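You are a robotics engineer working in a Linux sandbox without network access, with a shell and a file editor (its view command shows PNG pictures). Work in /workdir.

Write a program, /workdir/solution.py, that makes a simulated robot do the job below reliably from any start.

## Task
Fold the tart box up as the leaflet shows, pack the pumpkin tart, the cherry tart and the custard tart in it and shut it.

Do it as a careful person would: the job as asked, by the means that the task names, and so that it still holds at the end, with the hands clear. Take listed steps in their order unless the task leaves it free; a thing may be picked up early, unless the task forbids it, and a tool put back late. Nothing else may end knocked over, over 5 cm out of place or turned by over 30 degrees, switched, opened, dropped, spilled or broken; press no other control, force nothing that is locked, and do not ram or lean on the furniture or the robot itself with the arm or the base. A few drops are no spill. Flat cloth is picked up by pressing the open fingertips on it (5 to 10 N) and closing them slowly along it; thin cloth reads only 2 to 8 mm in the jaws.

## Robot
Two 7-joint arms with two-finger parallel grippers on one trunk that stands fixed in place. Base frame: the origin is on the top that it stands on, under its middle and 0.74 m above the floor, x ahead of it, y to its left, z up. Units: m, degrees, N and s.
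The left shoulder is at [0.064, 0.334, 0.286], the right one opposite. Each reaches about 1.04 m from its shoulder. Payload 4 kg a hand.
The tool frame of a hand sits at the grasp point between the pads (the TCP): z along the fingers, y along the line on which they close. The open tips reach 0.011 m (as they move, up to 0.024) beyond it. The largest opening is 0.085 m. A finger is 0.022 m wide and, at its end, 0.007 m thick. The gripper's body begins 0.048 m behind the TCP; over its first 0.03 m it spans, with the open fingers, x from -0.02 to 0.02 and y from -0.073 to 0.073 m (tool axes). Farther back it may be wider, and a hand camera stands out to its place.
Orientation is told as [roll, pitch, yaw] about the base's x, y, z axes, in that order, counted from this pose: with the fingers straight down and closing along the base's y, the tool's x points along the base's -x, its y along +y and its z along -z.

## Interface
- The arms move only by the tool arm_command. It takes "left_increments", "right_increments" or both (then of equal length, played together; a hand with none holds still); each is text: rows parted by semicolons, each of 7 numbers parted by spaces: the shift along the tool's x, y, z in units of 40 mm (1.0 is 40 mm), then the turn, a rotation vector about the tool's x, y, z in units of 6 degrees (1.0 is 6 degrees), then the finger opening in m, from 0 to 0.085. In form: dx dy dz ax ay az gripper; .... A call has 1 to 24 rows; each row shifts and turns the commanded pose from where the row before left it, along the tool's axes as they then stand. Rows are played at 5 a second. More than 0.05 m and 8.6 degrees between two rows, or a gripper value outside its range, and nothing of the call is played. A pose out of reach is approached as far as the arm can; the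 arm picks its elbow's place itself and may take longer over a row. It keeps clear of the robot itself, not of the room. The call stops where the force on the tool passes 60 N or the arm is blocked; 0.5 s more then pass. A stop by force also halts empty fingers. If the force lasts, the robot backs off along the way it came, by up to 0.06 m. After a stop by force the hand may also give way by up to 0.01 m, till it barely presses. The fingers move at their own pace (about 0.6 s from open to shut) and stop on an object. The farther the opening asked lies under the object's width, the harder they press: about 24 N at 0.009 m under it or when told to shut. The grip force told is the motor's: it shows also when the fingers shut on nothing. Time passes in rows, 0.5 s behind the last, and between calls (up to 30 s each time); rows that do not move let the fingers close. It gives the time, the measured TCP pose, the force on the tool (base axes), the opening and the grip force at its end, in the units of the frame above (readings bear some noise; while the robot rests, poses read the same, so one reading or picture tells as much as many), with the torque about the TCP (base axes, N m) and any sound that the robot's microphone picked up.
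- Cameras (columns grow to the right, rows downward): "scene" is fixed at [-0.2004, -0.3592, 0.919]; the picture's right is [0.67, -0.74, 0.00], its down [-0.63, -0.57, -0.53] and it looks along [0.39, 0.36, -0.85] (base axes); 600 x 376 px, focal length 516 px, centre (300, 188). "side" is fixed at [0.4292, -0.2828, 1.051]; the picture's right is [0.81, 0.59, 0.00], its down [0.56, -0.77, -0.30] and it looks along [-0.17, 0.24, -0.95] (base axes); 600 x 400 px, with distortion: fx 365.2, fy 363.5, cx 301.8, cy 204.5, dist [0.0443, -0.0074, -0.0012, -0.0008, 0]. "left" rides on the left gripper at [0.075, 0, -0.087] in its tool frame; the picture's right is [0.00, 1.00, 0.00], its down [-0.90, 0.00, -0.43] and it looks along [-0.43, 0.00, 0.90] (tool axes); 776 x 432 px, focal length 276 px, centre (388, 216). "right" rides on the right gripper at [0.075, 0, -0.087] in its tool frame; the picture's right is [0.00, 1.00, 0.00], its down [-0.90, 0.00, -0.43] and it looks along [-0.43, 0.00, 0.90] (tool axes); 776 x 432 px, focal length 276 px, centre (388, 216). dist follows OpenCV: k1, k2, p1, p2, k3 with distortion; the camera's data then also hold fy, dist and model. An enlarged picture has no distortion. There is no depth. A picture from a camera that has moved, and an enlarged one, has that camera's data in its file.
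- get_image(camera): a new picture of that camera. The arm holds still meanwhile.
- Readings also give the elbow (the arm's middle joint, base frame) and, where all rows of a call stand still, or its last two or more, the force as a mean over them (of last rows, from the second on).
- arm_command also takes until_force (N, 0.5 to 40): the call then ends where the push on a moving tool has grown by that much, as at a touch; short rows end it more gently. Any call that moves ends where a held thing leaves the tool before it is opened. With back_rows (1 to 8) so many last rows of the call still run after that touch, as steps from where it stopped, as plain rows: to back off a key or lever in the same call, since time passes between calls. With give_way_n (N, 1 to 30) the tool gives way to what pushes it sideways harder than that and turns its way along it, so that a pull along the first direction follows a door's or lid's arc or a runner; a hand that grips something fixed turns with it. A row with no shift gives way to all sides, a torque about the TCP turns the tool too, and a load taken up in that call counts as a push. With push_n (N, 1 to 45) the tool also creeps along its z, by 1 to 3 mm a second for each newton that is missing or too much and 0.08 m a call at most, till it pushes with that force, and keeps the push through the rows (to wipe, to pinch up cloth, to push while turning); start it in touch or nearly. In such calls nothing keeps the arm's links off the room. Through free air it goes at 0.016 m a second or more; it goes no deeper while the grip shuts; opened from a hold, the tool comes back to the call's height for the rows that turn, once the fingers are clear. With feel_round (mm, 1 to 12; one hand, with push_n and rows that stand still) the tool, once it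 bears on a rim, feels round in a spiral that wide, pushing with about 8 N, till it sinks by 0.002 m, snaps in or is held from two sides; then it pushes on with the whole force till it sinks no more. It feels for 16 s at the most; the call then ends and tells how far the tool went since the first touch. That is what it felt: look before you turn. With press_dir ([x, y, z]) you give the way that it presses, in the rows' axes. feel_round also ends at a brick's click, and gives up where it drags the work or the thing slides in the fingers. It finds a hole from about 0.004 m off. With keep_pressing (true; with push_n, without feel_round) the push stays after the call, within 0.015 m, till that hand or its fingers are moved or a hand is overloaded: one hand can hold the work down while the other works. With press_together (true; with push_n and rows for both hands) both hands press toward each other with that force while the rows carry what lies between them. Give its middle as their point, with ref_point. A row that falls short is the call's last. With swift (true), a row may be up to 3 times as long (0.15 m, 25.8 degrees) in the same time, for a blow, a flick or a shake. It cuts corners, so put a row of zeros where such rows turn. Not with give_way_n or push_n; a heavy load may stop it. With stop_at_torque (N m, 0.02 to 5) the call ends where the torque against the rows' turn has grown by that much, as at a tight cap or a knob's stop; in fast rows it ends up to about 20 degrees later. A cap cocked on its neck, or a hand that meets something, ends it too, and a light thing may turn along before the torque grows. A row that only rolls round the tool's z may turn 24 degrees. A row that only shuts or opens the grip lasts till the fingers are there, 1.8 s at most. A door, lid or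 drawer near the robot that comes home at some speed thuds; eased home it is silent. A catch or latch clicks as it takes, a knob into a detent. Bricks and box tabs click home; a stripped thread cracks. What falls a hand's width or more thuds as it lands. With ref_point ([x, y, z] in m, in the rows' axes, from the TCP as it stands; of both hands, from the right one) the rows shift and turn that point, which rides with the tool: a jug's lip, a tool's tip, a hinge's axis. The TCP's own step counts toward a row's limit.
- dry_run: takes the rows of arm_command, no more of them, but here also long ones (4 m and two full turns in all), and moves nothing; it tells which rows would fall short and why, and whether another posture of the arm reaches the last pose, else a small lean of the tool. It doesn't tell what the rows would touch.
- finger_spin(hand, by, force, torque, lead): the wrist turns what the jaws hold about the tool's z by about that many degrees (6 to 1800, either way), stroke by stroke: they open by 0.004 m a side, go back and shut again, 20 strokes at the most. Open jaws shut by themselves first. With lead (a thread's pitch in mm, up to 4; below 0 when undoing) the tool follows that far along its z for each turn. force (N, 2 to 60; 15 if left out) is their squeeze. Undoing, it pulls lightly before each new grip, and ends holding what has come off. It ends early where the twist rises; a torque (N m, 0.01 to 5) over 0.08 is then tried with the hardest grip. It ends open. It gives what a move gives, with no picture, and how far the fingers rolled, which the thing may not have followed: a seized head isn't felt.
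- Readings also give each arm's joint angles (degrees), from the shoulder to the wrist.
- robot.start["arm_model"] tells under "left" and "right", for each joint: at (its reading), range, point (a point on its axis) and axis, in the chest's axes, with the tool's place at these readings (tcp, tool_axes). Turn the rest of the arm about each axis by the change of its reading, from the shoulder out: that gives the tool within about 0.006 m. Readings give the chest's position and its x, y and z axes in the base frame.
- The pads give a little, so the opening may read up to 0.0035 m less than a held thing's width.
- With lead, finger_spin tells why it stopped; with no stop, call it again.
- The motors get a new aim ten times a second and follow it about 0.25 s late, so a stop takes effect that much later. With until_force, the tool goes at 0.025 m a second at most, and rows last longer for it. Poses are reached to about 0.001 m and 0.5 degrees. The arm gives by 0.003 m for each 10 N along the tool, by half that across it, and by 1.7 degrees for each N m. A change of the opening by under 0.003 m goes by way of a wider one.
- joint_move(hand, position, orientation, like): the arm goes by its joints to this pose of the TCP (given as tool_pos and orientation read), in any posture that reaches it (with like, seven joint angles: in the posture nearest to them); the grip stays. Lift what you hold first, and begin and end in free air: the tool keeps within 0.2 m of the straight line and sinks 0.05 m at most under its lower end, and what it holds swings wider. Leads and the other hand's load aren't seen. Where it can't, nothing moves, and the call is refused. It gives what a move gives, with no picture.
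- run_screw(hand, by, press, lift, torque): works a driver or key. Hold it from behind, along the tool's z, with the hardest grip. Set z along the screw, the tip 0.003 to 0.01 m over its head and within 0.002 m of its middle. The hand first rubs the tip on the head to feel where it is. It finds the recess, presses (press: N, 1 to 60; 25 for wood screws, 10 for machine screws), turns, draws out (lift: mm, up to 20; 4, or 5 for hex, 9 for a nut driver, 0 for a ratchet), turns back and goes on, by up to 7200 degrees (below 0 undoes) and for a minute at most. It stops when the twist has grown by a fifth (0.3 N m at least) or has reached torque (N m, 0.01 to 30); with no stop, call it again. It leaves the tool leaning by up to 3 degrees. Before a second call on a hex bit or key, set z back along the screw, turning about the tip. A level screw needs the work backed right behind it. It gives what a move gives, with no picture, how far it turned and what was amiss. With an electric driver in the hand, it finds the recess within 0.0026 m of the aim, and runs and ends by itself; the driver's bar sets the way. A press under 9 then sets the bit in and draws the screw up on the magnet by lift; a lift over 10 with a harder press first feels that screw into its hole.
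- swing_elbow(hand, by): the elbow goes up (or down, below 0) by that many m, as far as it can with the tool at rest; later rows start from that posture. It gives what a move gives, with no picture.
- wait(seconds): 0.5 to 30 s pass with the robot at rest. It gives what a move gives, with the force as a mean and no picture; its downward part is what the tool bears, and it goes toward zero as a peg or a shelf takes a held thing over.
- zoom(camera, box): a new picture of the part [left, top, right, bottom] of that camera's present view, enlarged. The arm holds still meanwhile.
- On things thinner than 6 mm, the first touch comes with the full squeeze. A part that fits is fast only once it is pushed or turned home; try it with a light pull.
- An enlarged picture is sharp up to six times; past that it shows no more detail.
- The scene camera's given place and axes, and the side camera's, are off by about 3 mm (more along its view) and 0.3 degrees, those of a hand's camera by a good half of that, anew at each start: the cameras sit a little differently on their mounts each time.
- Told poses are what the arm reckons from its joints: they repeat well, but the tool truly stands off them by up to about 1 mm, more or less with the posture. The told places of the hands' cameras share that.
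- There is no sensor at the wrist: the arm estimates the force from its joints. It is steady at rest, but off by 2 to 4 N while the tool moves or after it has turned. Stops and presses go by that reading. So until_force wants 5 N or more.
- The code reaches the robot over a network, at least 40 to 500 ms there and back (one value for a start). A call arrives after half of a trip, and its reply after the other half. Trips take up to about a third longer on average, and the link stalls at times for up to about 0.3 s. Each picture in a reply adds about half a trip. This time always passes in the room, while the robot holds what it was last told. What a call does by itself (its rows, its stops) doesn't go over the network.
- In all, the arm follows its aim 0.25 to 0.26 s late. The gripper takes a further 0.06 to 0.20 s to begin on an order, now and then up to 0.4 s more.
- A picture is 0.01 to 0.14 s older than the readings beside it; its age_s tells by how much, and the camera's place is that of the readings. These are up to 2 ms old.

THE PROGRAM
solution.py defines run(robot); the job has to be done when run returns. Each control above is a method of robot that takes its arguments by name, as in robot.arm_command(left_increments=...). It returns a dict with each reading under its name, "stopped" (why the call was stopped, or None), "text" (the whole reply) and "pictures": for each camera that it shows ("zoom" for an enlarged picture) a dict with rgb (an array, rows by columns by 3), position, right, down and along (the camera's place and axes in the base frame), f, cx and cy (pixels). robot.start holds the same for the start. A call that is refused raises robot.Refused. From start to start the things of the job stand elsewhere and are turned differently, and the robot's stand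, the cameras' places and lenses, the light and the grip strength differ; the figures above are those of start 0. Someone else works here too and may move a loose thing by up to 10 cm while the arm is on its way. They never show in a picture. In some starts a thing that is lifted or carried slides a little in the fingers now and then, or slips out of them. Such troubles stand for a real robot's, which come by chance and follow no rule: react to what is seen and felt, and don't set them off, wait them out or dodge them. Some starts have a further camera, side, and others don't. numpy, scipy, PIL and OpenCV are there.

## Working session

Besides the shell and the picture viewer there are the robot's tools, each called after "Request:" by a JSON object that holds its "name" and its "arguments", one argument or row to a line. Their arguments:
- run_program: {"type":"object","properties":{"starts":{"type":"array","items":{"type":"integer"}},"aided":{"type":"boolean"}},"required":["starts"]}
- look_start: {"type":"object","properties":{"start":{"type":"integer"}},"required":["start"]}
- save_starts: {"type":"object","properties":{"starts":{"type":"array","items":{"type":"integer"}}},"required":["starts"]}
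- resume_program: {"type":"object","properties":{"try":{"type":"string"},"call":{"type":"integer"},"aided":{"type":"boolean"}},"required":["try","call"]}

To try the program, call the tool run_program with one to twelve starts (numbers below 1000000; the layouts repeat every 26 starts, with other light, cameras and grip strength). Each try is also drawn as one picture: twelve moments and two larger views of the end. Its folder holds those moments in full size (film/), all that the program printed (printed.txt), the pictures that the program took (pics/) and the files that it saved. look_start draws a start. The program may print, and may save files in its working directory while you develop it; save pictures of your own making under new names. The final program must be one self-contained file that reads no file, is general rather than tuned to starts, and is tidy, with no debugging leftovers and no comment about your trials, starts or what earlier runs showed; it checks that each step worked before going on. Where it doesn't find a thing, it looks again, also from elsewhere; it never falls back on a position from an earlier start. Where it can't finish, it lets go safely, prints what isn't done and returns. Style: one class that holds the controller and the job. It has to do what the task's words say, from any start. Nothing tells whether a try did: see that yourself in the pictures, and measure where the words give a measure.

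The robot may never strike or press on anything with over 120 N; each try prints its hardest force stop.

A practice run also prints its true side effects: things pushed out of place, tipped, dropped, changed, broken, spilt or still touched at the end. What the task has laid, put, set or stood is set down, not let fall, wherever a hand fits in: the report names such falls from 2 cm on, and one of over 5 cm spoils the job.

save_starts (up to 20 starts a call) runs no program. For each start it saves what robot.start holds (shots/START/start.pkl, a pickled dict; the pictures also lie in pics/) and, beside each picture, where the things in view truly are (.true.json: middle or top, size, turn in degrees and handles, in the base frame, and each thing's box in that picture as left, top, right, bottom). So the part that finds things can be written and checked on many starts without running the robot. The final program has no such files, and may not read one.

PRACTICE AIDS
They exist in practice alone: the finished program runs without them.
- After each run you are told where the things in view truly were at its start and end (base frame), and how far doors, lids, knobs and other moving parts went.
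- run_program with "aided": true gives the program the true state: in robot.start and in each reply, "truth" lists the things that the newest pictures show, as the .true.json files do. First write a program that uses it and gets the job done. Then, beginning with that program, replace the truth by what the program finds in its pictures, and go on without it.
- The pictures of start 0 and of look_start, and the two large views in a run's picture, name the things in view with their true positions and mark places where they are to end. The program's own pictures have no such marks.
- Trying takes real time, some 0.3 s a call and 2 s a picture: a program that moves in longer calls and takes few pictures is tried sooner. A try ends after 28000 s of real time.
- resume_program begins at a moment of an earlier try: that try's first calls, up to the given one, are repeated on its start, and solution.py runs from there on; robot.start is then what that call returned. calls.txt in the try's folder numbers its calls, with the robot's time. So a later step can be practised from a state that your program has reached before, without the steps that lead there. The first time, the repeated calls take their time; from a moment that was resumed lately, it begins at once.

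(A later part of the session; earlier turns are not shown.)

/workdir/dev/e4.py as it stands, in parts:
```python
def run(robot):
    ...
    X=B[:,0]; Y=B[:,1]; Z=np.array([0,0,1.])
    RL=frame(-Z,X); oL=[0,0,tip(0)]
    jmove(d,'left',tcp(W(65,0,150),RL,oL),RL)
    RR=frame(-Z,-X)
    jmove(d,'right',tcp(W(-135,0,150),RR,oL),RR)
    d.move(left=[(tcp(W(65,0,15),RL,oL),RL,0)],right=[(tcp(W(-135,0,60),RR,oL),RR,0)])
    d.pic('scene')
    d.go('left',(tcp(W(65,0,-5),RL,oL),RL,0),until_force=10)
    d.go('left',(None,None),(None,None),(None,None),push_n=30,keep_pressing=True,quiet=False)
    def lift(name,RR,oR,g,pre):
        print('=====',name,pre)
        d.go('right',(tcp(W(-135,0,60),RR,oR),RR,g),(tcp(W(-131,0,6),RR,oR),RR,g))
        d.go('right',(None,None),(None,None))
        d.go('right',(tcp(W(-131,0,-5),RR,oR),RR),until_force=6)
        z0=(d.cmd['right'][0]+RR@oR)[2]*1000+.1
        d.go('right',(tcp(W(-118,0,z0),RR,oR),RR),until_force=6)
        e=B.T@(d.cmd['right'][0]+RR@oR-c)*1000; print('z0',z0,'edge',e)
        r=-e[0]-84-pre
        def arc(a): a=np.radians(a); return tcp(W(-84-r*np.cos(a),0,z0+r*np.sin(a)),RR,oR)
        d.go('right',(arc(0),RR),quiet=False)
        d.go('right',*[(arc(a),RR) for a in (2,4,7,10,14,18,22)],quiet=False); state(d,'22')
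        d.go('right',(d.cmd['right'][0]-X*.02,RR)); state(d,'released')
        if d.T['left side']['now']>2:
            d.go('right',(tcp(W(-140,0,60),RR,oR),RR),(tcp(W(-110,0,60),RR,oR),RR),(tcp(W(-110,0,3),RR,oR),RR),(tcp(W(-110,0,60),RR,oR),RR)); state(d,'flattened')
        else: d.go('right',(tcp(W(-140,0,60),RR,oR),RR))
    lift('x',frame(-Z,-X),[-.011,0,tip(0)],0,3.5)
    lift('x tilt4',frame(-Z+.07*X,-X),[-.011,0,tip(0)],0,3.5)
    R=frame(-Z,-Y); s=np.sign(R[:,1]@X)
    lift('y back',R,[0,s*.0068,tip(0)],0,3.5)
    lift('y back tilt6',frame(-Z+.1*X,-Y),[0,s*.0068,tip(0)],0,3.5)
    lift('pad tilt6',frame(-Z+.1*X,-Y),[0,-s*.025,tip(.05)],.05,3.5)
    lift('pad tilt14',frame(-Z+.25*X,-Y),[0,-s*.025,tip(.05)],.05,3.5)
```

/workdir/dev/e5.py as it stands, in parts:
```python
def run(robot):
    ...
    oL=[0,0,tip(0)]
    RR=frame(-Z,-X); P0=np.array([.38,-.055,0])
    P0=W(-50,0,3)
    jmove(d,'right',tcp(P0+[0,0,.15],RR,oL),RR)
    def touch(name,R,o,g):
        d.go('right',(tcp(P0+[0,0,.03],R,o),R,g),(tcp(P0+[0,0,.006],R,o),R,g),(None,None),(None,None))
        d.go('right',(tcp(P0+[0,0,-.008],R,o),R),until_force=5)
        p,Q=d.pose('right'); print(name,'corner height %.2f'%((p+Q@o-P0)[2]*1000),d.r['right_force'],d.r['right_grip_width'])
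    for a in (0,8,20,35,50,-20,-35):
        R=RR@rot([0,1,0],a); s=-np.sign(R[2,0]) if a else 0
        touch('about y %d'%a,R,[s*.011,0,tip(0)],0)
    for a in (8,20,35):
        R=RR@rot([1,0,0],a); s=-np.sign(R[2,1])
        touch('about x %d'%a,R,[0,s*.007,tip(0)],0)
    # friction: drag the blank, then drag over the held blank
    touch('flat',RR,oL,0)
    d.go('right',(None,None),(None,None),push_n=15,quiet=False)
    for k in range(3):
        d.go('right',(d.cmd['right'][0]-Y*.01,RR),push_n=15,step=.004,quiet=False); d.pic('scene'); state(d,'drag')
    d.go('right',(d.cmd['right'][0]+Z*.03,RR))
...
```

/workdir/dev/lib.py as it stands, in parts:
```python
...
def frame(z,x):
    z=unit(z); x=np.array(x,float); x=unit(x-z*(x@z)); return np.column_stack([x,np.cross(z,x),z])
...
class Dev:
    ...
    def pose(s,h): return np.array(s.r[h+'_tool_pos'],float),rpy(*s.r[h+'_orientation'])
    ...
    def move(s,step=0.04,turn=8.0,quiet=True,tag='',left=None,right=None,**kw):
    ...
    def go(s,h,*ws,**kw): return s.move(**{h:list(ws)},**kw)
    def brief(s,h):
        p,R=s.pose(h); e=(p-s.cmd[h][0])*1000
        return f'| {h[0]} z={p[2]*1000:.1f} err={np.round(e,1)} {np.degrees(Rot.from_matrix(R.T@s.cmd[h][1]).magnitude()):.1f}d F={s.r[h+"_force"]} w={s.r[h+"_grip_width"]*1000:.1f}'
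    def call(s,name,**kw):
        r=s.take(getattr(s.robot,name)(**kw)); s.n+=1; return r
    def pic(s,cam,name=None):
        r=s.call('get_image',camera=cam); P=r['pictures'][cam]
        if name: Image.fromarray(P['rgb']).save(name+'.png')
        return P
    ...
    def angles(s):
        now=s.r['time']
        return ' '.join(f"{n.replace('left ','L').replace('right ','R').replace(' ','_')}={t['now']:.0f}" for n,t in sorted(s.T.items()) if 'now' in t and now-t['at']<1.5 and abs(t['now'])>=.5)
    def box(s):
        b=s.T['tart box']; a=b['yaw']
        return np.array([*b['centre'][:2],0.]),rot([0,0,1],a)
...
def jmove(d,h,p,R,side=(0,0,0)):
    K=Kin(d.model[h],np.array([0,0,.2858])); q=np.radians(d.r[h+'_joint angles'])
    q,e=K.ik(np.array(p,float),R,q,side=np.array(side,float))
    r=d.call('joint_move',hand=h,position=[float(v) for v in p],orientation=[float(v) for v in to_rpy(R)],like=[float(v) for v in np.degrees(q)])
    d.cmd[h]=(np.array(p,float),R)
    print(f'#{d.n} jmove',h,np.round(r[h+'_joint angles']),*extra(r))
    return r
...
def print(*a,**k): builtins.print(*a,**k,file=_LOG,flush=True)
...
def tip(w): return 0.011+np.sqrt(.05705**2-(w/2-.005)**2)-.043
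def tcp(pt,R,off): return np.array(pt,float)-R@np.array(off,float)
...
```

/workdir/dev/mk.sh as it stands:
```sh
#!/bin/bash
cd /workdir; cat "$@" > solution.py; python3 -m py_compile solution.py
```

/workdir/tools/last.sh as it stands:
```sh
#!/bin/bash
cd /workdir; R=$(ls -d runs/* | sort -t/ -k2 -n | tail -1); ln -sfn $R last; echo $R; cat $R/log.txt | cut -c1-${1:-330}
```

Request:
{"name": "run_program", "arguments": {
  "starts": [16],
  "aided": true
}}

```text
start 16: the program crashed; ended at 41 s after 20 calls; force stops 0; side effects: none; picture: runs/014_start16/film.png
truly, at the start (base frame, m): tart box middle [0.255, 0.086, 0.002], turned 95.0 degrees; pumpkin tart middle [0.197, -0.267, 0.019], turned -48.0 degrees; tart box inside top [0.253, 0.086, 0.003], turned 95.0 degrees; cherry tart middle [0.261, -0.209, 0.019], turned -48.0 degrees; custard tart middle [0.325, -0.152, 0.019], turned -48.0 degrees; tart box inner wall middle [0.399, 0.097, 0.002], turned to 0.0 degrees (shut 90.0, open 0.0); tart box left front ear middle [0.362, -0.01, 0.002], turned to -0.0 degrees (shut 90.0, open 0.0); tart box wall top middle [0.375, 0.096, 0.002], turned to 0.0 degrees (shut 90.0, open 0.0); tart box front wall middle [0.352, 0.094, 0.002], turned to -0.0 degrees (shut 90.0, open 0.0); tart box left side middle [0.263, -0.018, 0.002], turned to 0.0 degrees (shut 90.0, open 0.0); tart box right front ear middle [0.345, 0.198, 0.002], turned to -0.0 degrees (shut 90.0, open 0.0); tart board middle [0.261, -0.209, 0.005], turned -48.0 degrees
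truly, at the end (base frame, m): tart box middle [0.255, 0.086, 0.002], turned 95.0 degrees; pumpkin tart middle [0.197, -0.267, 0.019], turned -48.0 degrees; tart box inside top [0.253, 0.085, 0.003], turned 95.0 degrees; cherry tart middle [0.261, -0.209, 0.019], turned -48.0 degrees; custard tart middle [0.325, -0.152, 0.019], turned -48.0 degrees; tart box left side middle [0.263, -0.019, 0.002], turned to 0.0 degrees (shut 90.0, open 0.0); tart box back wall middle [0.158, 0.078, 0.002], turned to -0.0 degrees (shut 90.0, open 0.0); tart box left back ear middle [0.167, -0.026, 0.002], turned to 0.0 degrees (shut 90.0, open 0.0); tart box front wall middle [0.352, 0.093, 0.002], turned to 0.0 degrees (shut 90.0, open 0.0); tart box left front ear middle [0.362, -0.011, 0.002], turned to 0.0 degrees (shut 90.0, open 0.0); tart box wall top middle [0.376, 0.095, 0.002], turned to -0.0 degrees (shut 90.0, open 0.0); tart box right side middle [0.247, 0.19, 0.002], turned to 0.0 degrees (shut 90.0, open 0.0); tart box inner wall middle [0.399, 0.097, 0.002], turned to -0.0 degrees (shut 90.0, open 0.0); tart box right back ear middle [0.15, 0.182, 0.002], turned to 0.1 degrees (shut 90.0, open 0.0); tart box right front ear middle [0.345, 0.198, 0.002], turned to -0.0 degrees (shut 90.0, open 0.0); tart box lid middle [0.066, 0.07, 0.002], turned to 0.0 degrees (shut 90.0, open 0.0)
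truly, parts that move: tart box inner wall turns from 90 (shut) to 0 (open) degrees: 0 at the start, 0 to 0 on the way, -0 at the end; tart box left front ear turns from 90 (shut) to 0 (open) degrees: -0 at the start, -0 to -0 on the way, 0 at the end; tart box wall top turns from 90 (shut) to 0 (open) degrees: 0 at the start, 0 to 0 on the way, -0 at the end; tart box front wall turns from 90 (shut) to 0 (open) degrees: -0 at the start, -0 to -0 on the way, 0 at the end; tart box left side turns from 90 (shut) to 0 (open) degrees: 0 at the start, 0 to 0 on the way, 0 at the end; tart box right front ear turns from 90 (shut) to 0 (open) degrees: -0 at the start, -0 to -0 on the way, -0 at the end; tart box back wall turns from 90 (shut) to 0 (open) degrees: -0 at the start, -0 to -0 on the way, -0 at the end; tart box left back ear turns from 90 (shut) to 0 (open) degrees: 0 at the start, 0 to 0 on the way, 0 at the end
Traceback (most recent call last):
  File "solution.py", line 145, in run
    touch('about x %d'%a,R,[0,s*.007,tip(0)],0)
    ~~~~~^^^^^^^^^^^^^^^^^^^^^^^^^^^^^^^^^^^^^^
  File "solution.py", line 137, in touch
    d.go('right',(tcp(P0+[0,0,.03],R,o),R,g),(tcp(P0+[0,0,.006],R,o),R,g),(None,None),(None,None))
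    ~~~~^^^^^^^^^^^^^^^^^^^^^^^^^^^^^^^^^^^^^^^^^^^^^^^^^^^^^^^^^^^^^^^^^^^^^^^^^^^^^^^^^^^^^^^^^^
  File "solution.py", line 67, in go
    def go(s,h,*ws,**kw): return s.move(**{h:list(ws)},**kw)
                                 ~~~~~~^^^^^^^^^^^^^^^^^^^^^
  File "solution.py", line 64, in move
    if 'out of reach' in r['text'] or 'blocked' in r['text']: raise RuntimeError('short')
                                                              ^^^^^^^^^^^^^^^^^^^^^^^^^^^
RuntimeError: short
```

```bash
/workdir/tools/last.sh | grep -v TOUCH
```

```text
runs/014_start16
#1 jmove right [  66.   23.    6.  104.   -3.   54. -143.]
about y 0 corner height -0.73 [-0.9, 0.1, 2.2] 0.0
about y 8 corner height -0.51 [-0.7, 0.0, 1.5] 0.0
about y 20 corner height -0.50 [1.5, -0.4, 1.8] 0.0
about y 35 corner height -0.34 [-0.6, -0.5, -0.1] 0.0
about y 50 corner height -0.29 [0.0, 0.3, -0.3] 0.0
about y -20 corner height -0.60 [1.4, 0.0, 0.4] 0.0
about y -35 corner height -0.26 [-0.2, -1.5, 0.6] 0.0
about x 8 corner height -1.26 [-0.8, 0.6, 1.5] 0.0
about x 20 corner height -1.82 [-1.6, -0.8, 1.8] 0.0
#20  right hand out of reach, approached as far as the arm can: row 2 (row 2: the arm would meet the robot's body; short by 0.016 m and 7.0 degrees) | r z=42.3 err=[3.2 1.  8.9] 7.3d F=[1.1, 0.2, -0.9] w=0.0
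```

```bash
cd /workdir; python3 - <<'E'
s=open('dev/e5.py').read()
s=s.replace("for a in (0,8,20,35,50,-20,-35):","for a in ():").replace("for a in (8,20,35):","for a in (-4,-8,-20,-35,-45):")
open('dev/e5.py','w').write(s)
E
dev/mk.sh dev/lib.py dev/e5.py
```

```text
(no output)
```

Request:
{"name": "run_program", "arguments": {
  "starts": [16],
  "aided": true
}}

```text
start 16: the program ran to its end; ended at 65 s after 31 calls; force stops 0; side effects: tart box is still touched; tart box right side is still touched; picture: runs/015_start16/film.png
truly, at the start (base frame, m): tart box middle [0.255, 0.086, 0.002], turned 95.0 degrees; pumpkin tart middle [0.197, -0.267, 0.019], turned -48.0 degrees; tart box inside top [0.253, 0.086, 0.003], turned 95.0 degrees; cherry tart middle [0.261, -0.209, 0.019], turned -48.0 degrees; custard tart middle [0.325, -0.152, 0.019], turned -48.0 degrees; tart box inner wall middle [0.399, 0.097, 0.002], turned to 0.0 degrees (shut 90.0, open 0.0); tart box left front ear middle [0.362, -0.01, 0.002], turned to -0.0 degrees (shut 90.0, open 0.0); tart box wall top middle [0.375, 0.096, 0.002], turned to 0.0 degrees (shut 90.0, open 0.0); tart box front wall middle [0.352, 0.094, 0.002], turned to -0.0 degrees (shut 90.0, open 0.0); tart box left side middle [0.263, -0.018, 0.002], turned to 0.0 degrees (shut 90.0, open 0.0); tart box right front ear middle [0.345, 0.198, 0.002], turned to -0.0 degrees (shut 90.0, open 0.0); tart board middle [0.261, -0.209, 0.005], turned -48.0 degrees
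truly, at the end (base frame, m): tart box middle [0.276, 0.09, 0.002], turned 95.0 degrees; pumpkin tart middle [0.197, -0.267, 0.019], turned -48.0 degrees; tart box inside top [0.274, 0.09, 0.003], turned 95.0 degrees; cherry tart middle [0.261, -0.209, 0.019], turned -48.0 degrees; custard tart middle [0.325, -0.152, 0.019], turned -48.0 degrees; tart box right side middle [0.267, 0.194, 0.001], turned to -0.1 degrees (shut 90.0, open 0.0); tart box left side middle [0.285, -0.014, 0.002], turned to 0.4 degrees (shut 90.0, open 0.0); tart box right back ear middle [0.17, 0.186, 0.002], turned to 1.2 degrees (shut 90.0, open 0.0); tart box right front ear middle [0.365, 0.203, 0.002], turned to 0.2 degrees (shut 90.0, open 0.0); tart box left front ear middle [0.383, -0.005, 0.002], turned to 0.0 degrees (shut 90.0, open 0.0); tart box left back ear middle [0.189, -0.022, 0.002], turned to 0.3 degrees (shut 90.0, open 0.0); tart box front wall middle [0.373, 0.099, 0.002], turned to 0.1 degrees (shut 90.0, open 0.0); tart box back wall middle [0.179, 0.082, 0.002], turned to 0.1 degrees (shut 90.0, open 0.0); tart box wall top middle [0.396, 0.101, 0.002], turned to -0.0 degrees (shut 90.0, open 0.0); tart box inner wall middle [0.42, 0.103, 0.002], turned to -0.0 degrees (shut 90.0, open 0.0); tart box right lid wing middle [0.076, 0.168, 0.002], turned to 0.0 degrees (shut 90.0, open 0.0)
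truly, parts that move: tart box inner wall turns from 90 (shut) to 0 (open) degrees: 0 at the start, 0 to 0 on the way, -0 at the end; tart box left front ear turns from 90 (shut) to 0 (open) degrees: -0 at the start, -0 to -0 on the way, 0 at the end; tart box wall top turns from 90 (shut) to 0 (open) degrees: 0 at the start, 0 to 0 on the way, -0 at the end; tart box front wall turns from 90 (shut) to 0 (open) degrees: -0 at the start, -0 to 0.1 on the way, 0.1 at the end; tart box left side turns from 90 (shut) to 0 (open) degrees: 0 at the start, 0 to 0.4 on the way, 0.4 at the end; tart box right front ear turns from 90 (shut) to 0 (open) degrees: -0 at the start, -0 to 0.2 on the way, 0.2 at the end; tart box back wall turns from 90 (shut) to 0 (open) degrees: -0 at the start, -0 to 0.1 on the way, 0.1 at the end; tart box left back ear turns from 90 (shut) to 0 (open) degrees: 0 at the start, 0 to 0.3 on the way, 0.3 at the end
```

```bash
/workdir/tools/last.sh | grep -v TOUCH
```

```text
runs/015_start16
#1 jmove right [  66.   23.    6.  104.   -3.   54. -143.]
about x -4 corner height -1.04 [-1.1, -0.1, 1.3] 0.0
about x -8 corner height -1.17 [-0.6, 0.0, 2.3] 0.0
about x -20 corner height -2.03 [1.7, -0.2, 1.4] 0.0
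about x -35 corner height -2.25 [-0.4, -0.2, 0.6] 0.0
about x -45 corner height -2.21 [1.3, 1.1, 0.4] 0.0
flat corner height -0.53 [0.4, -0.6, 1.8] 0.0
#14  | r z=27.0 err=[ 0.2  0.5 -0.3] 0.1d F=[-0.9, -3.5, 13.9] w=0.0
#15  | r z=27.1 err=[-2.1  1.3  0.1] 0.2d F=[-4.7, -0.9, 12.6] w=0.0
    drag box [0.261, 0.088, 0.002] 95.0 tilt 0 
#17  | r z=26.8 err=[-0.4  1.3 -0.3] 0.3d F=[-6.3, -1.2, 15.2] w=0.0
    drag box [0.268, 0.09, 0.002] 95.0 tilt 0 
#19  | r z=27.0 err=[-0.7 -0.3  0.2] 0.2d F=[-7.6, -1.7, 18.4] w=0.0
    drag box [0.276, 0.09, 0.002] 95.0 tilt 0 
#22 jmove left [  14.    4.  -19.  131.    2.   45. -130.]
#25  | l z=26.0 err=[-0.1  0.2 -0.5] 0.2d F=[-5.0, 0.8, 39.4] w=0.0
flat corner height -0.53 [0.5, -0.3, 0.7] 0.0
#28  | r z=26.9 err=[ 0.4  0.5 -0.4] 0.1d F=[-1.5, -2.8, 10.7] w=0.0
#29  | r z=27.2 err=[0.6 5.  0.3] 0.4d F=[-1.0, 4.7, 7.4] w=0.0
| l z=26.0 err=[0. 0. 0.] 0.0d F=[-5.0, 1.7, 39.9] w=0.0
    slide box [0.276, 0.09, 0.002] 95.0 tilt 0 Rback_ear=1
#30  | r z=27.1 err=[ 0.6  1.9 -0.1] 0.8d F=[-2.1, 5.9, 11.0] w=0.0
| l z=26.0 err=[ 0.1 -0.1  0. ] 0.0d F=[-5.5, 1.7, 40.3] w=0.0
    slide box [0.276, 0.09, 0.002] 95.0 tilt 0 Rback_ear=1
#31  | r z=27.1 err=[-0.1 -1.2  0. ] 0.2d F=[-1.6, 5.5, 8.5] w=0.0
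| l z=26.0 err=[ 0.1 -0.1  0. ] 0.1d F=[-5.4, 2.0, 39.8] w=0.0
    slide box [0.276, 0.09, 0.002] 95.0 tilt 0 Rback_ear=1
```

```bash
cd /workdir; python3 - <<'E'
s=open('dev/e4.py').read()
s=s.replace("push_n=30","push_n=42")
a=s.index("        d.go('right',*[(arc(a),RR) for a in (2,4"); b=s.index("        d.go('right',(d.cmd['right'][0]-X*.02,RR))")
s=s[:a]+'''        for a in (1,2,3,4,5,6,8,10,13,16,20):
            d.go('right',(arc(a),RR)); print(a,d.brief('right'),d.T['left side']['now'],d.r['left_force'],d.T['tart box']['centre'])
            if a>7 and d.T['left side']['now']<1: break
'''+s[b:]
s=s[:s.index("    lift('x',")]+'''    lift('x',frame(-Z,-X),[-.011,0,tip(0)],0,6)
    R=frame(-Z,-Y); s=np.sign(R[:,1]@X)
    lift('pad tilt6',frame(-Z+.1*X,-Y),[0,-s*.025,tip(.05)],.05,6)
'''
open('dev/e4.py','w').write(s)
E
dev/mk.sh dev/lib.py dev/e4.py
```

```text
(no output)
```

Request:
{"name": "run_program", "arguments": {
  "starts": [16],
  "aided": true
}}

```text
start 16: the program ran to its end; ended at 74 s after 42 calls; force stops 0; side effects: tart box is still touched; picture: runs/016_start16/film.png
truly, at the start (base frame, m): tart box middle [0.255, 0.086, 0.002], turned 95.0 degrees; pumpkin tart middle [0.197, -0.267, 0.019], turned -48.0 degrees; tart box inside top [0.253, 0.086, 0.003], turned 95.0 degrees; cherry tart middle [0.261, -0.209, 0.019], turned -48.0 degrees; custard tart middle [0.325, -0.152, 0.019], turned -48.0 degrees; tart box inner wall middle [0.399, 0.097, 0.002], turned to 0.0 degrees (shut 90.0, open 0.0); tart box left front ear middle [0.362, -0.01, 0.002], turned to -0.0 degrees (shut 90.0, open 0.0); tart box wall top middle [0.375, 0.096, 0.002], turned to 0.0 degrees (shut 90.0, open 0.0); tart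 box front wall middle [0.352, 0.094, 0.002], turned to -0.0 degrees (shut 90.0, open 0.0); tart box left side middle [0.263, -0.018, 0.002], turned to 0.0 degrees (shut 90.0, open 0.0); tart box right front ear middle [0.345, 0.198, 0.002], turned to -0.0 degrees (shut 90.0, open 0.0); tart board middle [0.261, -0.209, 0.005], turned -48.0 degrees
truly, at the end (base frame, m): tart box middle [0.255, 0.087, 0.001], turned 95.0 degrees; pumpkin tart middle [0.197, -0.267, 0.019], turned -48.0 degrees; tart box inside top [0.253, 0.087, 0.003], turned 95.0 degrees; cherry tart middle [0.261, -0.209, 0.019], turned -48.0 degrees; custard tart middle [0.325, -0.152, 0.019], turned -48.0 degrees; tart box right side middle [0.247, 0.191, 0.002], turned to 0.2 degrees (shut 90.0, open 0.0); tart box left side middle [0.263, -0.018, 0.002], turned to -0.0 degrees (shut 90.0, open 0.0); tart box right back ear middle [0.15, 0.183, 0.002], turned to 0.4 degrees (shut 90.0, open 0.0); tart box right front ear middle [0.345, 0.199, 0.002], turned to 0.0 degrees (shut 90.0, open 0.0); tart box back wall middle [0.158, 0.079, 0.002], turned to 0.2 degrees (shut 90.0, open 0.0); tart box front wall middle [0.352, 0.094, 0.002], turned to 0.1 degrees (shut 90.0, open 0.0); tart box left back ear middle [0.167, -0.025, 0.002], turned to 0.1 degrees (shut 90.0, open 0.0); tart box left front ear middle [0.362, -0.01, 0.002], turned to -0.0 degrees (shut 90.0, open 0.0); tart box wall top middle [0.376, 0.096, 0.002], turned to -0.0 degrees (shut 90.0, open 0.0); tart box inner wall middle [0.399, 0.098, 0.002], turned to -0.0 degrees (shut 90.0, open 0.0); tart board middle [0.261, -0.209, 0.005], turned -48.0 degrees
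truly, parts that move: tart box inner wall turns from 90 (shut) to 0 (open) degrees: 0 at the start, 0 to 0 on the way, -0 at the end; tart box left front ear turns from 90 (shut) to 0 (open) degrees: -0 at the start, -0 to -0 on the way, -0 at the end; tart box wall top turns from 90 (shut) to 0 (open) degrees: 0 at the start, 0 to 0 on the way, -0 at the end; tart box front wall turns from 90 (shut) to 0 (open) degrees: -0 at the start, -0 to 0.1 on the way, 0.1 at the end; tart box left side turns from 90 (shut) to 0 (open) degrees: 0 at the start, 0 to 12.6 on the way, -0 at the end; tart box right front ear turns from 90 (shut) to 0 (open) degrees: -0 at the start, -0 to -0 on the way, 0 at the end; tart box right side turns from 90 (shut) to 0 (open) degrees: 0 at the start, 0 to 0.2 on the way, 0.2 at the end; tart box right back ear turns from 90 (shut) to 0 (open) degrees: 0 at the start, 0 to 0.4 on the way, 0.4 at the end
```

```bash
/workdir/tools/last.sh | grep -v TOUCH
```

```text
runs/016_start16
#1 jmove left [  26.    6.  -18.  129.    2.   46. -141.]
#2 jmove right [  64.   16.   12.  116.   -4.   49. -134.]
#6  | l z=26.1 err=[ 0.1  0.2 -0.7] 0.2d F=[-5.3, 0.4, 40.1] w=0.0
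===== x 6
z0 -0.4304715799543565 edge [-124.7264    1.0333   -0.3305]
#11  | r z=24.7 err=[-0.2 -5.7  0.3] 0.8d F=[1.3, -12.0, 3.4] w=0.0
1 | r z=24.7 err=[-0.2 -5.6 -0.3] 0.8d F=[1.3, -12.2, 3.7] w=0.0 -0.0 [-7.4, -0.3, 44.2] [0.255, 0.086, 0.001]
2 | r z=24.4 err=[-0.4 -5.4 -1.2] 0.9d F=[-0.2, -10.9, 1.8] w=0.0 -0.0 [-7.4, -0.2, 43.8] [0.255, 0.086, 0.001]
3 | r z=24.4 err=[-0.3 -5.4 -1.8] 0.8d F=[0.1, -11.1, 1.3] w=0.0 -0.0 [-7.0, -0.6, 44.1] [0.255, 0.086, 0.001]
4 | r z=25.1 err=[-0.2 -5.4 -1.7] 0.9d F=[2.0, -11.7, 0.3] w=0.0 0.7 [-7.4, -0.1, 44.1] [0.255, 0.086, 0.001]
5 | r z=25.1 err=[-0.2 -5.3 -2.3] 0.8d F=[2.0, -11.5, 0.2] w=0.0 0.8 [-7.6, -0.3, 43.8] [0.255, 0.086, 0.001]
6 | r z=25.7 err=[-0.1 -5.5 -2.3] 0.8d F=[2.5, -10.6, -0.5] w=0.0 1.7 [-7.4, -0.3, 43.6] [0.255, 0.086, 0.001]
8 | r z=27.5 err=[-0.1 -5.2 -1.7] 0.8d F=[1.4, -10.7, -1.0] w=0.0 3.9 [-7.0, -0.1, 43.6] [0.255, 0.086, 0.001]
10 | r z=27.7 err=[ 0.  -5.3 -2.7] 0.9d F=[1.0, -10.7, -1.0] w=0.0 4.3 [-6.9, 0.7, 43.5] [0.255, 0.086, 0.001]
13 | r z=30.3 err=[ 0.1 -5.6 -1.9] 0.8d F=[1.1, -10.1, -2.1] w=0.0 7.7 [-7.0, 0.8, 43.8] [0.255, 0.086, 0.002]
16 | r z=31.1 err=[ 0.  -5.8 -2.9] 0.9d F=[1.2, -9.6, -2.7] w=0.0 9.2 [-7.0, 1.4, 43.9] [0.255, 0.086, 0.002]
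20 | r z=33.7 err=[ 0.2 -6.2 -2.6] 0.9d F=[1.5, -9.8, -3.3] w=0.0 12.0 [-7.1, 1.0, 43.6] [0.255, 0.086, 0.002]
    released box [0.255, 0.086, 0.001] 95.0 tilt 0 
===== pad tilt6 6
z0 0.08934108506486174 edge [-123.2733   -0.5403    0.1893]
#29  | r z=23.8 err=[ 1.  -5.  -0.1] 0.4d F=[4.6, -10.1, 0.1] w=52.0
1 | r z=23.8 err=[ 0.8 -4.8 -0.7] 0.5d F=[4.7, -10.1, 0.5] w=52.0 -0.0 [-4.8, 1.5, 43.5] [0.255, 0.086, 0.001]
2 | r z=24.0 err=[ 0.8 -5.  -1.1] 0.4d F=[4.1, -8.8, -0.6] w=51.7 0.2 [-4.5, 1.7, 43.4] [0.255, 0.086, 0.001]
3 | r z=24.1 err=[ 0.8 -4.9 -1.5] 0.5d F=[3.5, -10.0, -0.9] w=52.0 0.4 [-4.5, 1.8, 43.3] [0.255, 0.086, 0.001]
4 | r z=25.0 err=[ 0.5 -4.7 -1.2] 0.5d F=[3.5, -9.6, -1.5] w=52.0 1.6 [-4.4, 2.2, 43.3] [0.255, 0.086, 0.001]
5 | r z=25.7 err=[ 0.5 -4.7 -1.1] 0.5d F=[3.4, -10.3, -1.8] w=52.0 2.6 [-4.4, 2.0, 43.2] [0.255, 0.087, 0.001]
6 | r z=25.8 err=[ 0.4 -4.6 -1.6] 0.5d F=[3.6, -10.4, -1.7] w=52.0 2.6 [-4.5, 2.5, 43.4] [0.255, 0.087, 0.001]
8 | r z=26.7 err=[ 0.7 -5.1 -1.8] 0.5d F=[3.9, -10.2, -2.0] w=51.7 3.9 [-4.1, 2.6, 43.4] [0.255, 0.087, 0.001]
10 | r z=27.8 err=[ 0.4 -4.9 -1.9] 0.5d F=[3.3, -10.3, -2.7] w=51.7 5.2 [-4.1, 2.4, 43.6] [0.255, 0.087, 0.001]
13 | r z=29.6 err=[ 0.5 -5.2 -1.8] 0.4d F=[3.2, -9.7, -3.3] w=51.7 7.9 [-3.8, 2.7, 43.4] [0.255, 0.087, 0.002]
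16 | r z=31.1 err=[ 0.4 -5.2 -2. ] 0.4d F=[3.3, -8.8, -3.4] w=51.7 9.9 [-3.9, 2.4, 43.6] [0.255, 0.087, 0.002]
20 | r z=33.2 err=[ 0.1 -5.5 -2.1] 0.4d F=[2.7, -9.2, -4.4] w=51.7 12.6 [-4.0, 2.7, 43.5] [0.255, 0.087, 0.002]
    released box [0.255, 0.087, 0.001] 95.0 tilt 0 
```

```bash
cd /workdir
cat > dev/e6.py <<'E'
def run(robot):
    d=Dev(robot)
    c,B=d.box(); W=lambda x,y,z:c+B@np.array([x,y,z])/1000
    X=B[:,0]; Y=B[:,1]; Z=np.array([0,0,1.])
    RL=frame(-Z,X); oL=[0,0,tip(0)]
    jmove(d,'left',tcp(W(45,0,150),RL,oL),RL)
    RR=frame(-Z,-X); oR=[-.011,0,tip(0)]
    jmove(d,'right',tcp(W(-135,0,150),RR,oL),RR)
    d.move(left=[(tcp(W(45,0,15),RL,oL),RL,0)],right=[(tcp(W(-131,0,10),RR,oR),RR,0)])
    d.pic('scene')
    d.go('left',(tcp(W(45,0,-5),RL,oL),RL,0),until_force=10)
    d.go('left',(None,None),(None,None),(None,None),push_n=45,keep_pressing=True,quiet=False)
    d.go('right',(tcp(W(-131,0,-5),RR,oR),RR),until_force=6)
    z0=-.3; r=41.2-7.5
    def arc(a,r=r): a=np.radians(a); return tcp(W(-84-r*np.cos(a),0,z0+41*np.sin(a)),RR,oR)
    def log(tag):
        p,Q=d.pose('right'); e=B.T@(p+Q@oR-c)*1000; F=B.T@d.r['right_force']
        print(tag,'tip %.1f %.1f F %.1f %.1f'%(e[0],e[2],F[0],F[2]),d.angles(),d.T['tart box']['centre'],d.T['tart box']['tilt'])
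    d.go('right',(arc(0),RR)); log(0)
    for a in (10,20,26,32,40,50):
        d.go('right',(arc(a),RR),step=.002); log(a)
    def at(x,z): return tcp(W(x,0,z),RR,oR)
    d.go('right',(at(-135,25),RR)); d.pic('scene'); log('released')
    if d.T['left side']['now']<5: return
    a=np.radians(d.T['left side']['now'])
    z0=41*np.sin(a)-6
    d.go('right',(at(-135,z0),RR),(at(-84-41*np.cos(a)+5,z0),RR))
    d.go('right',(at(-95,24),RR),step=.004); log('push')
    for x in (-87,-78,-70,-62):
        d.go('right',(at(-100,24),RR),(at(x,24 if x<-75 else 20),RR),step=.01); log('push')
        d.go('right',(at(-120,24),RR),step=.02);  log('released')
    d.call('wait',seconds=20); d.pic('scene'); log('20 s')
E
dev/mk.sh dev/lib.py dev/e6.py
```

```text
(no output)
```

Request:
{"name": "run_program", "arguments": {
  "starts": [16],
  "aided": true
}}

```text
start 16: the program ran to its end; ended at 41 s after 16 calls; force stops 0; side effects: tart box is still touched; picture: runs/017_start16/film.png
truly, at the start (base frame, m): tart box middle [0.255, 0.086, 0.002], turned 95.0 degrees; pumpkin tart middle [0.197, -0.267, 0.019], turned -48.0 degrees; tart box inside top [0.253, 0.086, 0.003], turned 95.0 degrees; cherry tart middle [0.261, -0.209, 0.019], turned -48.0 degrees; custard tart middle [0.325, -0.152, 0.019], turned -48.0 degrees; tart box inner wall middle [0.399, 0.097, 0.002], turned to 0.0 degrees (shut 90.0, open 0.0); tart box left front ear middle [0.362, -0.01, 0.002], turned to -0.0 degrees (shut 90.0, open 0.0); tart box wall top middle [0.375, 0.096, 0.002], turned to 0.0 degrees (shut 90.0, open 0.0); tart box front wall middle [0.352, 0.094, 0.002], turned to -0.0 degrees (shut 90.0, open 0.0); tart box left side middle [0.263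, -0.018, 0.002], turned to 0.0 degrees (shut 90.0, open 0.0); tart box right front ear middle [0.345, 0.198, 0.002], turned to -0.0 degrees (shut 90.0, open 0.0); tart board middle [0.261, -0.209, 0.005], turned -48.0 degrees
truly, at the end (base frame, m): tart box middle [0.255, 0.086, 0.001], turned 95.0 degrees; pumpkin tart middle [0.197, -0.267, 0.019], turned -48.0 degrees; tart box inside top [0.253, 0.086, 0.003], turned 95.0 degrees; cherry tart middle [0.261, -0.209, 0.019], turned -48.0 degrees; custard tart middle [0.325, -0.152, 0.019], turned -48.0 degrees; tart box left side middle [0.263, -0.018, 0.002], turned to 0.1 degrees (shut 90.0, open 0.0); tart box right side middle [0.246, 0.19, 0.002], turned to 0.2 degrees (shut 90.0, open 0.0); tart box back wall middle [0.158, 0.078, 0.002], turned to 0.2 degrees (shut 90.0, open 0.0); tart box front wall middle [0.352, 0.094, 0.002], turned to 0.0 degrees (shut 90.0, open 0.0); tart box right back ear middle [0.15, 0.182, 0.002], turned to 0.2 degrees (shut 90.0, open 0.0); tart box left back ear middle [0.167, -0.026, 0.002], turned to 0.1 degrees (shut 90.0, open 0.0); tart box left front ear middle [0.362, -0.01, 0.002], turned to -0.0 degrees (shut 90.0, open 0.0); tart box right front ear middle [0.345, 0.198, 0.002], turned to 0.0 degrees (shut 90.0, open 0.0); tart box wall top middle [0.375, 0.095, 0.002], turned to -0.0 degrees (shut 90.0, open 0.0); tart box inner wall middle [0.399, 0.097, 0.002], turned to -0.0 degrees (shut 90.0, open 0.0); tart board middle [0.261, -0.209, 0.005], turned -48.0 degrees
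truly, parts that move: tart box inner wall turns from 90 (shut) to 0 (open) degrees: 0 at the start, 0 to 0 on the way, -0 at the end; tart box left front ear turns from 90 (shut) to 0 (open) degrees: -0 at the start, -0 to -0 on the way, -0 at the end; tart box wall top turns from 90 (shut) to 0 (open) degrees: 0 at the start, 0 to 0 on the way, -0 at the end; tart box front wall turns from 90 (shut) to 0 (open) degrees: -0 at the start, -0 to -0 on the way, 0 at the end; tart box left side turns from 90 (shut) to 0 (open) degrees: 0 at the start, 0 to 13.5 on the way, 0.1 at the end; tart box right front ear turns from 90 (shut) to 0 (open) degrees: -0 at the start, -0 to -0 on the way, 0 at the end; tart box right side turns from 90 (shut) to 0 (open) degrees: 0 at the start, 0 to 0.2 on the way, 0.2 at the end; tart box back wall turns from 90 (shut) to 0 (open) degrees: -0 at the start, -0 to 0.2 on the way, 0.2 at the end
```

```bash
/workdir/tools/last.sh | grep -v TOUCH
```

```text
runs/017_start16
#1 jmove left [  32.    8.  -16.  127.    3.   46. -144.]
#2 jmove right [  63.   15.   12.  116.   -4.   49. -134.]
#6  | l z=26.1 err=[-0.4 -0.1 -0.6] 0.2d F=[-5.0, 1.6, 43.6] w=0.0
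0 tip -124.7 -0.2 F -12.7 5.0  [0.255, 0.086, 0.001] 0
10 tip -124.2 4.6 F -9.6 -1.7 Lside=7 [0.255, 0.086, 0.001] 0
20 tip -123.1 10.5 F -9.8 -3.2 Lside=14 [0.255, 0.086, 0.001] 0
26 tip -114.4 16.8 F -0.3 1.4  [0.255, 0.086, 0.001] 0
32 tip -112.9 21.6 F 0.6 0.9  [0.255, 0.086, 0.001] 0
40 tip -109.3 25.9 F -0.6 0.7  [0.255, 0.086, 0.001] 0
50 tip -106.0 31.1 F 0.3 0.8  [0.255, 0.086, 0.001] 0
released tip -135.1 25.5 F -0.2 -0.6  [0.255, 0.086, 0.001] 0
```

```bash
cd /workdir; python3 - <<'E'
s=open('dev/e6.py').read()
s=s.replace("r=41.2-7.5","r=41.2-13")
s=s.replace("def arc(a,r=r): a=np.radians(a); return tcp(W(-84-r*np.cos(a),0,z0+41*np.sin(a)),RR,oR)","def arc(a,r=r): a=np.radians(a); return tcp(W(-84-41.2*np.cos(a)+13*np.cos(a*1.5),0,z0+41*np.sin(a)),RR,oR)")
s=s.replace("(10,20,26,32,40,50)","(15,22,28,34,40,50)").replace("step=.002","step=.005")
open('dev/e6.py','w').write(s)
E
dev/mk.sh dev/lib.py dev/e6.py
```

```text
(no output)
```

Request:
{"name": "run_program", "arguments": {
  "starts": [16],
  "aided": true
}}

```text
start 16: the program ran to its end; ended at 78 s after 28 calls; force stops 0; side effects: tart box is still touched; picture: runs/018_start16/film.png
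truly, at the start (base frame, m): tart box middle [0.255, 0.086, 0.002], turned 95.0 degrees; pumpkin tart middle [0.197, -0.267, 0.019], turned -48.0 degrees; tart box inside top [0.253, 0.086, 0.003], turned 95.0 degrees; cherry tart middle [0.261, -0.209, 0.019], turned -48.0 degrees; custard tart middle [0.325, -0.152, 0.019], turned -48.0 degrees; tart box inner wall middle [0.399, 0.097, 0.002], turned to 0.0 degrees (shut 90.0, open 0.0); tart box left front ear middle [0.362, -0.01, 0.002], turned to -0.0 degrees (shut 90.0, open 0.0); tart box wall top middle [0.375, 0.096, 0.002], turned to 0.0 degrees (shut 90.0, open 0.0); tart box front wall middle [0.352, 0.094, 0.002], turned to -0.0 degrees (shut 90.0, open 0.0); tart box left side middle [0.263, -0.018, 0.002], turned to 0.0 degrees (shut 90.0, open 0.0); tart box right front ear middle [0.345, 0.198, 0.002], turned to -0.0 degrees (shut 90.0, open 0.0); tart board middle [0.261, -0.209, 0.005], turned -48.0 degrees
truly, at the end (base frame, m): tart box middle [0.255, 0.086, 0.001], turned 94.0 degrees; pumpkin tart middle [0.197, -0.267, 0.019], turned -48.0 degrees; tart box inside top [0.253, 0.086, 0.003], turned 94.0 degrees; cherry tart middle [0.261, -0.209, 0.019], turned -48.0 degrees; custard tart middle [0.325, -0.152, 0.019], turned -48.0 degrees; tart box left side middle [0.262, -0.005, 0.021], turned to 68.8 degrees (shut 90.0, open 0.0); tart box right side middle [0.247, 0.191, 0.002], turned to 0.2 degrees (shut 90.0, open 0.0); tart box left front ear middle [0.36, 0.002, 0.02], turned to -1.3 degrees (shut 90.0, open 0.0); tart box left back ear middle [0.166, -0.012, 0.02], turned to -1.3 degrees (shut 90.0, open 0.0); tart box back wall middle [0.158, 0.079, 0.001], turned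 to 0.2 degrees (shut 90.0, open 0.0); tart box front wall middle [0.352, 0.094, 0.002], turned to 0.0 degrees (shut 90.0, open 0.0); tart box right back ear middle [0.151, 0.183, 0.002], turned to 0.3 degrees (shut 90.0, open 0.0); tart box right front ear middle [0.345, 0.198, 0.002], turned to 0.0 degrees (shut 90.0, open 0.0); tart box wall top middle [0.376, 0.096, 0.002], turned to -0.0 degrees (shut 90.0, open 0.0); tart box inner wall middle [0.399, 0.097, 0.002], turned to -0.0 degrees (shut 90.0, open 0.0); tart board middle [0.261, -0.209, 0.005], turned -48.0 degrees
truly, parts that move: tart box inner wall turns from 90 (shut) to 0 (open) degrees: 0 at the start, 0 to 0 on the way, -0 at the end; tart box left front ear turns from 90 (shut) to 0 (open) degrees: -0 at the start, -1.4 to -0 on the way, -1.3 at the end; tart box wall top turns from 90 (shut) to 0 (open) degrees: 0 at the start, 0 to 0 on the way, -0 at the end; tart box front wall turns from 90 (shut) to 0 (open) degrees: -0 at the start, -0 to -0 on the way, 0 at the end; tart box left side turns from 90 (shut) to 0 (open) degrees: 0 at the start, 0 to 134.9 on the way, 68.8 at the end; tart box right front ear turns from 90 (shut) to 0 (open) degrees: -0 at the start, -0 to -0 on the way, 0 at the end; tart box right side turns from 90 (shut) to 0 (open) degrees: 0 at the start, 0 to 0.2 on the way, 0.2 at the end; tart box back wall turns from 90 (shut) to 0 (open) degrees: -0 at the start, -0 to 0.2 on the way, 0.2 at the end
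```

```bash
/workdir/tools/last.sh | grep -v TOUCH
```

```text
runs/018_start16
#1 jmove left [  32.    8.  -16.  127.    3.   46. -144.]
#2 jmove right [  64.   15.   13.  116.   -4.   49. -134.]
#6  | l z=26.2 err=[-0.3  0.  -0.5] 0.2d F=[-4.9, 1.4, 42.9] w=0.0
0 tip -124.4 -0.5 F -20.2 7.2  [0.255, 0.086, 0.001] 0
15 tip -123.3 7.1 F -15.8 -1.6 Lside=11 [0.255, 0.086, 0.001] 0
22 tip -122.4 11.5 F -15.8 -0.5 Lside=17 [0.254, 0.086, 0.001] 0
28 tip -120.2 17.2 F -14.4 0.1 Lside=26 [0.254, 0.086, 0.001] 0
34 tip -118.1 21.4 F -12.9 2.0 Lside=31 [0.254, 0.086, 0.001] 0
40 tip -115.8 24.5 F -8.9 1.4 Lside=34 [0.254, 0.087, 0.001] 0
50 tip -107.6 30.8 F -0.1 -0.1 Lside=12 [0.254, 0.087, 0.001] 0
released tip -135.4 25.5 F 0.6 0.9 Lside=12 [0.254, 0.087, 0.001] 0
push tip -98.4 23.8 F -4.1 1.3 Lside=70 [0.254, 0.087, 0.001] 0
push tip -88.8 24.1 F -4.0 1.8 Lside=84 [0.254, 0.087, 0.001] 0
released tip -120.2 24.3 F 1.5 0.7 Lside=41 [0.254, 0.087, 0.001] 0
push tip -82.4 24.2 F -6.9 2.7 Lside=95 [0.255, 0.087, 0.001] 0
released tip -120.5 23.7 F 1.5 1.4 Lside=47 [0.255, 0.087, 0.001] 0
push tip -73.5 19.6 F -6.9 1.9 Lside=120 [0.255, 0.087, 0.001] 0
released tip -120.1 24.3 F 1.0 0.3 Lside=60 [0.255, 0.087, 0.001] 0
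push tip -66.2 19.5 F -7.5 4.6 Lback_ear=-1 Lfront_ear=-1 Lside=135 [0.255, 0.087, 0.001] 0
released tip -120.3 24.4 F 0.7 -0.3 Lback_ear=-1 Lfront_ear=-1 Lside=69 [0.255, 0.087, 0.001] 0
20 s tip -120.2 24.2 F 0.4 1.2 Lback_ear=-1 Lfront_ear=-1 Lside=69 [0.255, 0.086, 0.001] 0
```

```bash
cd /workdir
cat > dev/e7.py <<'E'
def run(robot):
    d=Dev(robot); d.pic('scene')
    c,B=d.box(); W=lambda x,y,z:c+B@np.array([x,y,z])/1000
    X=B[:,0]; Y=B[:,1]; Z=np.array([0,0,1.])
    RR=d.cmd['right'][1]; oR=[-.011,0,tip(0)]
    def log(tag):
        p,Q=d.pose('right'); e=B.T@(p+Q@oR-c)*1000; F=B.T@d.r['right_force']
        print(tag,'tip %.1f %.1f F %.1f %.1f'%(e[0],e[2],F[0],F[2]),d.T['left side']['now'],d.T['tart box']['centre'],d.T['tart box']['tilt'])
    def at(x,z): return tcp(W(x,0,z),RR,oR)
    def cyc(x,z,hold=0):
        d.go('right',(at(-100,26),RR),(at(-70,24),RR),(at(x,z),RR),step=.01); log('push')
        if hold: d.call('wait',seconds=hold); log('held')
        d.go('right',(at(-70,26),RR),(at(-110,26),RR),step=.02);  log('released')
    cyc(-62,20); cyc(-62,20); cyc(-62,20,25)
    cyc(-56,14); cyc(-54,9); cyc(-54,6); cyc(-54,4); cyc(-54,4,20)
    d.call('wait',seconds=30); log('30 s')
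E
dev/mk.sh dev/lib.py dev/e7.py
```

```text
(no output)
```

Request:
{"name": "resume_program", "arguments": {
  "try": "018_start16",
  "call": 28,
  "aided": true
}}

```text
start 16: the program ran to its end; ended at 190 s after 20 calls; force stops 0; side effects: tart box is still touched; picture: runs/019_start16/film.png
truly, at the start (base frame, m): tart box middle [0.255, 0.086, 0.002], turned 95.0 degrees; pumpkin tart middle [0.197, -0.267, 0.019], turned -48.0 degrees; tart box inside top [0.253, 0.086, 0.003], turned 95.0 degrees; cherry tart middle [0.261, -0.209, 0.019], turned -48.0 degrees; custard tart middle [0.325, -0.152, 0.019], turned -48.0 degrees; tart box inner wall middle [0.399, 0.097, 0.002], turned to 0.0 degrees (shut 90.0, open 0.0); tart box left front ear middle [0.362, -0.01, 0.002], turned to -0.0 degrees (shut 90.0, open 0.0); tart box wall top middle [0.375, 0.096, 0.002], turned to 0.0 degrees (shut 90.0, open 0.0); tart box front wall middle [0.352, 0.094, 0.002], turned to -0.0 degrees (shut 90.0, open 0.0); tart box left side middle [0.263, -0.018, 0.002], turned to 0.0 degrees (shut 90.0, open 0.0); tart box right front ear middle [0.345, 0.198, 0.002], turned to -0.0 degrees (shut 90.0, open 0.0); tart board middle [0.261, -0.209, 0.005], turned -48.0 degrees
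truly, at the end (base frame, m): tart box middle [0.255, 0.087, 0.001], turned 94.0 degrees; pumpkin tart middle [0.197, -0.267, 0.019], turned -48.0 degrees; tart box inside top [0.254, 0.087, 0.003], turned 94.0 degrees; cherry tart middle [0.261, -0.209, 0.019], turned -48.0 degrees; custard tart middle [0.325, -0.152, 0.019], turned -48.0 degrees; tart box left side middle [0.262, 0.005, 0.022], turned to 96.0 degrees (shut 90.0, open 0.0); tart box right side middle [0.247, 0.191, 0.002], turned to 0.3 degrees (shut 90.0, open 0.0); tart box left back ear middle [0.173, -0.018, 0.023], turned to -44.5 degrees (shut 90.0, open 0.0); tart box left front ear middle [0.354, -0.005, 0.024], turned to -44.4 degrees (shut 90.0, open 0.0); tart box back wall middle [0.158, 0.079, 0.002], turned to 0.2 degrees (shut 90.0, open 0.0); tart box front wall middle [0.352, 0.094, 0.002], turned to 0.1 degrees (shut 90.0, open 0.0); tart box right back ear middle [0.151, 0.183, 0.002], turned to 0.4 degrees (shut 90.0, open 0.0); tart box right front ear middle [0.346, 0.199, 0.002], turned to 0.0 degrees (shut 90.0, open 0.0); tart box wall top middle [0.376, 0.096, 0.002], turned to -0.0 degrees (shut 90.0, open 0.0); tart box inner wall middle [0.4, 0.098, 0.002], turned to -0.0 degrees (shut 90.0, open 0.0); tart board middle [0.261, -0.209, 0.005], turned -48.0 degrees
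truly, parts that move: tart box inner wall turns from 90 (shut) to 0 (open) degrees: 0 at the start, 0 to 0 on the way, -0 at the end; tart box left front ear turns from 90 (shut) to 0 (open) degrees: -0 at the start, -77.6 to -0 on the way, -44.4 at the end; tart box wall top turns from 90 (shut) to 0 (open) degrees: 0 at the start, 0 to 0 on the way, -0 at the end; tart box front wall turns from 90 (shut) to 0 (open) degrees: -0 at the start, -0 to 0.1 on the way, 0.1 at the end; tart box left side turns from 90 (shut) to 0 (open) degrees: 0 at the start, 0 to 160.2 on the way, 96 at the end; tart box right front ear turns from 90 (shut) to 0 (open) degrees: -0 at the start, -0 to -0 on the way, 0 at the end; tart box right side turns from 90 (shut) to 0 (open) degrees: 0 at the start, 0 to 0.3 on the way, 0.3 at the end; tart box back wall turns from 90 (shut) to 0 (open) degrees: -0 at the start, -0 to 0.2 on the way, 0.2 at the end
```

```bash
/workdir/tools/last.sh | grep -v TOUCH
```

```text
runs/019_start16
push tip -65.8 19.8 F -7.9 2.4 135.3 [0.255, 0.086, 0.001] 0
released tip -110.2 26.5 F 0.5 0.5 72.6 [0.255, 0.086, 0.001] 0
push tip -66.0 19.7 F -6.3 4.0 135.4 [0.255, 0.086, 0.001] 0
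released tip -109.7 26.2 F 0.9 -0.7 75.0 [0.255, 0.086, 0.001] 0
push tip -66.3 19.7 F -6.8 2.7 135.3 [0.255, 0.086, 0.001] 0
held tip -65.6 19.9 F -5.8 2.5 135.8 [0.255, 0.087, 0.001] 0
released tip -109.1 26.3 F 1.3 -1.1 80.9 [0.255, 0.087, 0.001] 0
push tip -64.6 17.1 F -15.9 13.1 141.0 [0.255, 0.087, 0.001] 0
released tip -109.9 26.0 F 0.9 0.6 82.5 [0.255, 0.087, 0.001] 0
push tip -63.5 15.5 F -17.7 21.6 145.2 [0.255, 0.087, 0.001] 0
released tip -110.1 25.9 F 0.8 0.2 84.4 [0.255, 0.087, 0.001] 0
push tip -62.6 14.3 F -19.0 25.7 148.5 [0.255, 0.087, 0.001] 0
released tip -109.8 26.4 F 1.4 0.7 86.5 [0.255, 0.087, 0.001] 0
push tip -61.5 12.6 F -15.8 23.9 153.4 [0.255, 0.087, 0.001] 0
released tip -110.3 26.5 F 0.6 0.8 89.1 [0.255, 0.087, 0.001] 0
push tip -60.4 10.1 F -14.0 18.3 159.8 [0.255, 0.087, 0.001] 0
held tip -59.8 9.9 F -13.0 18.2 160.2 [0.255, 0.087, 0.001] 0
released tip -109.8 25.9 F 1.8 0.2 96.1 [0.255, 0.087, 0.001] 0
30 s tip -110.3 25.9 F 1.4 0.9 96.0 [0.255, 0.087, 0.001] 0
```

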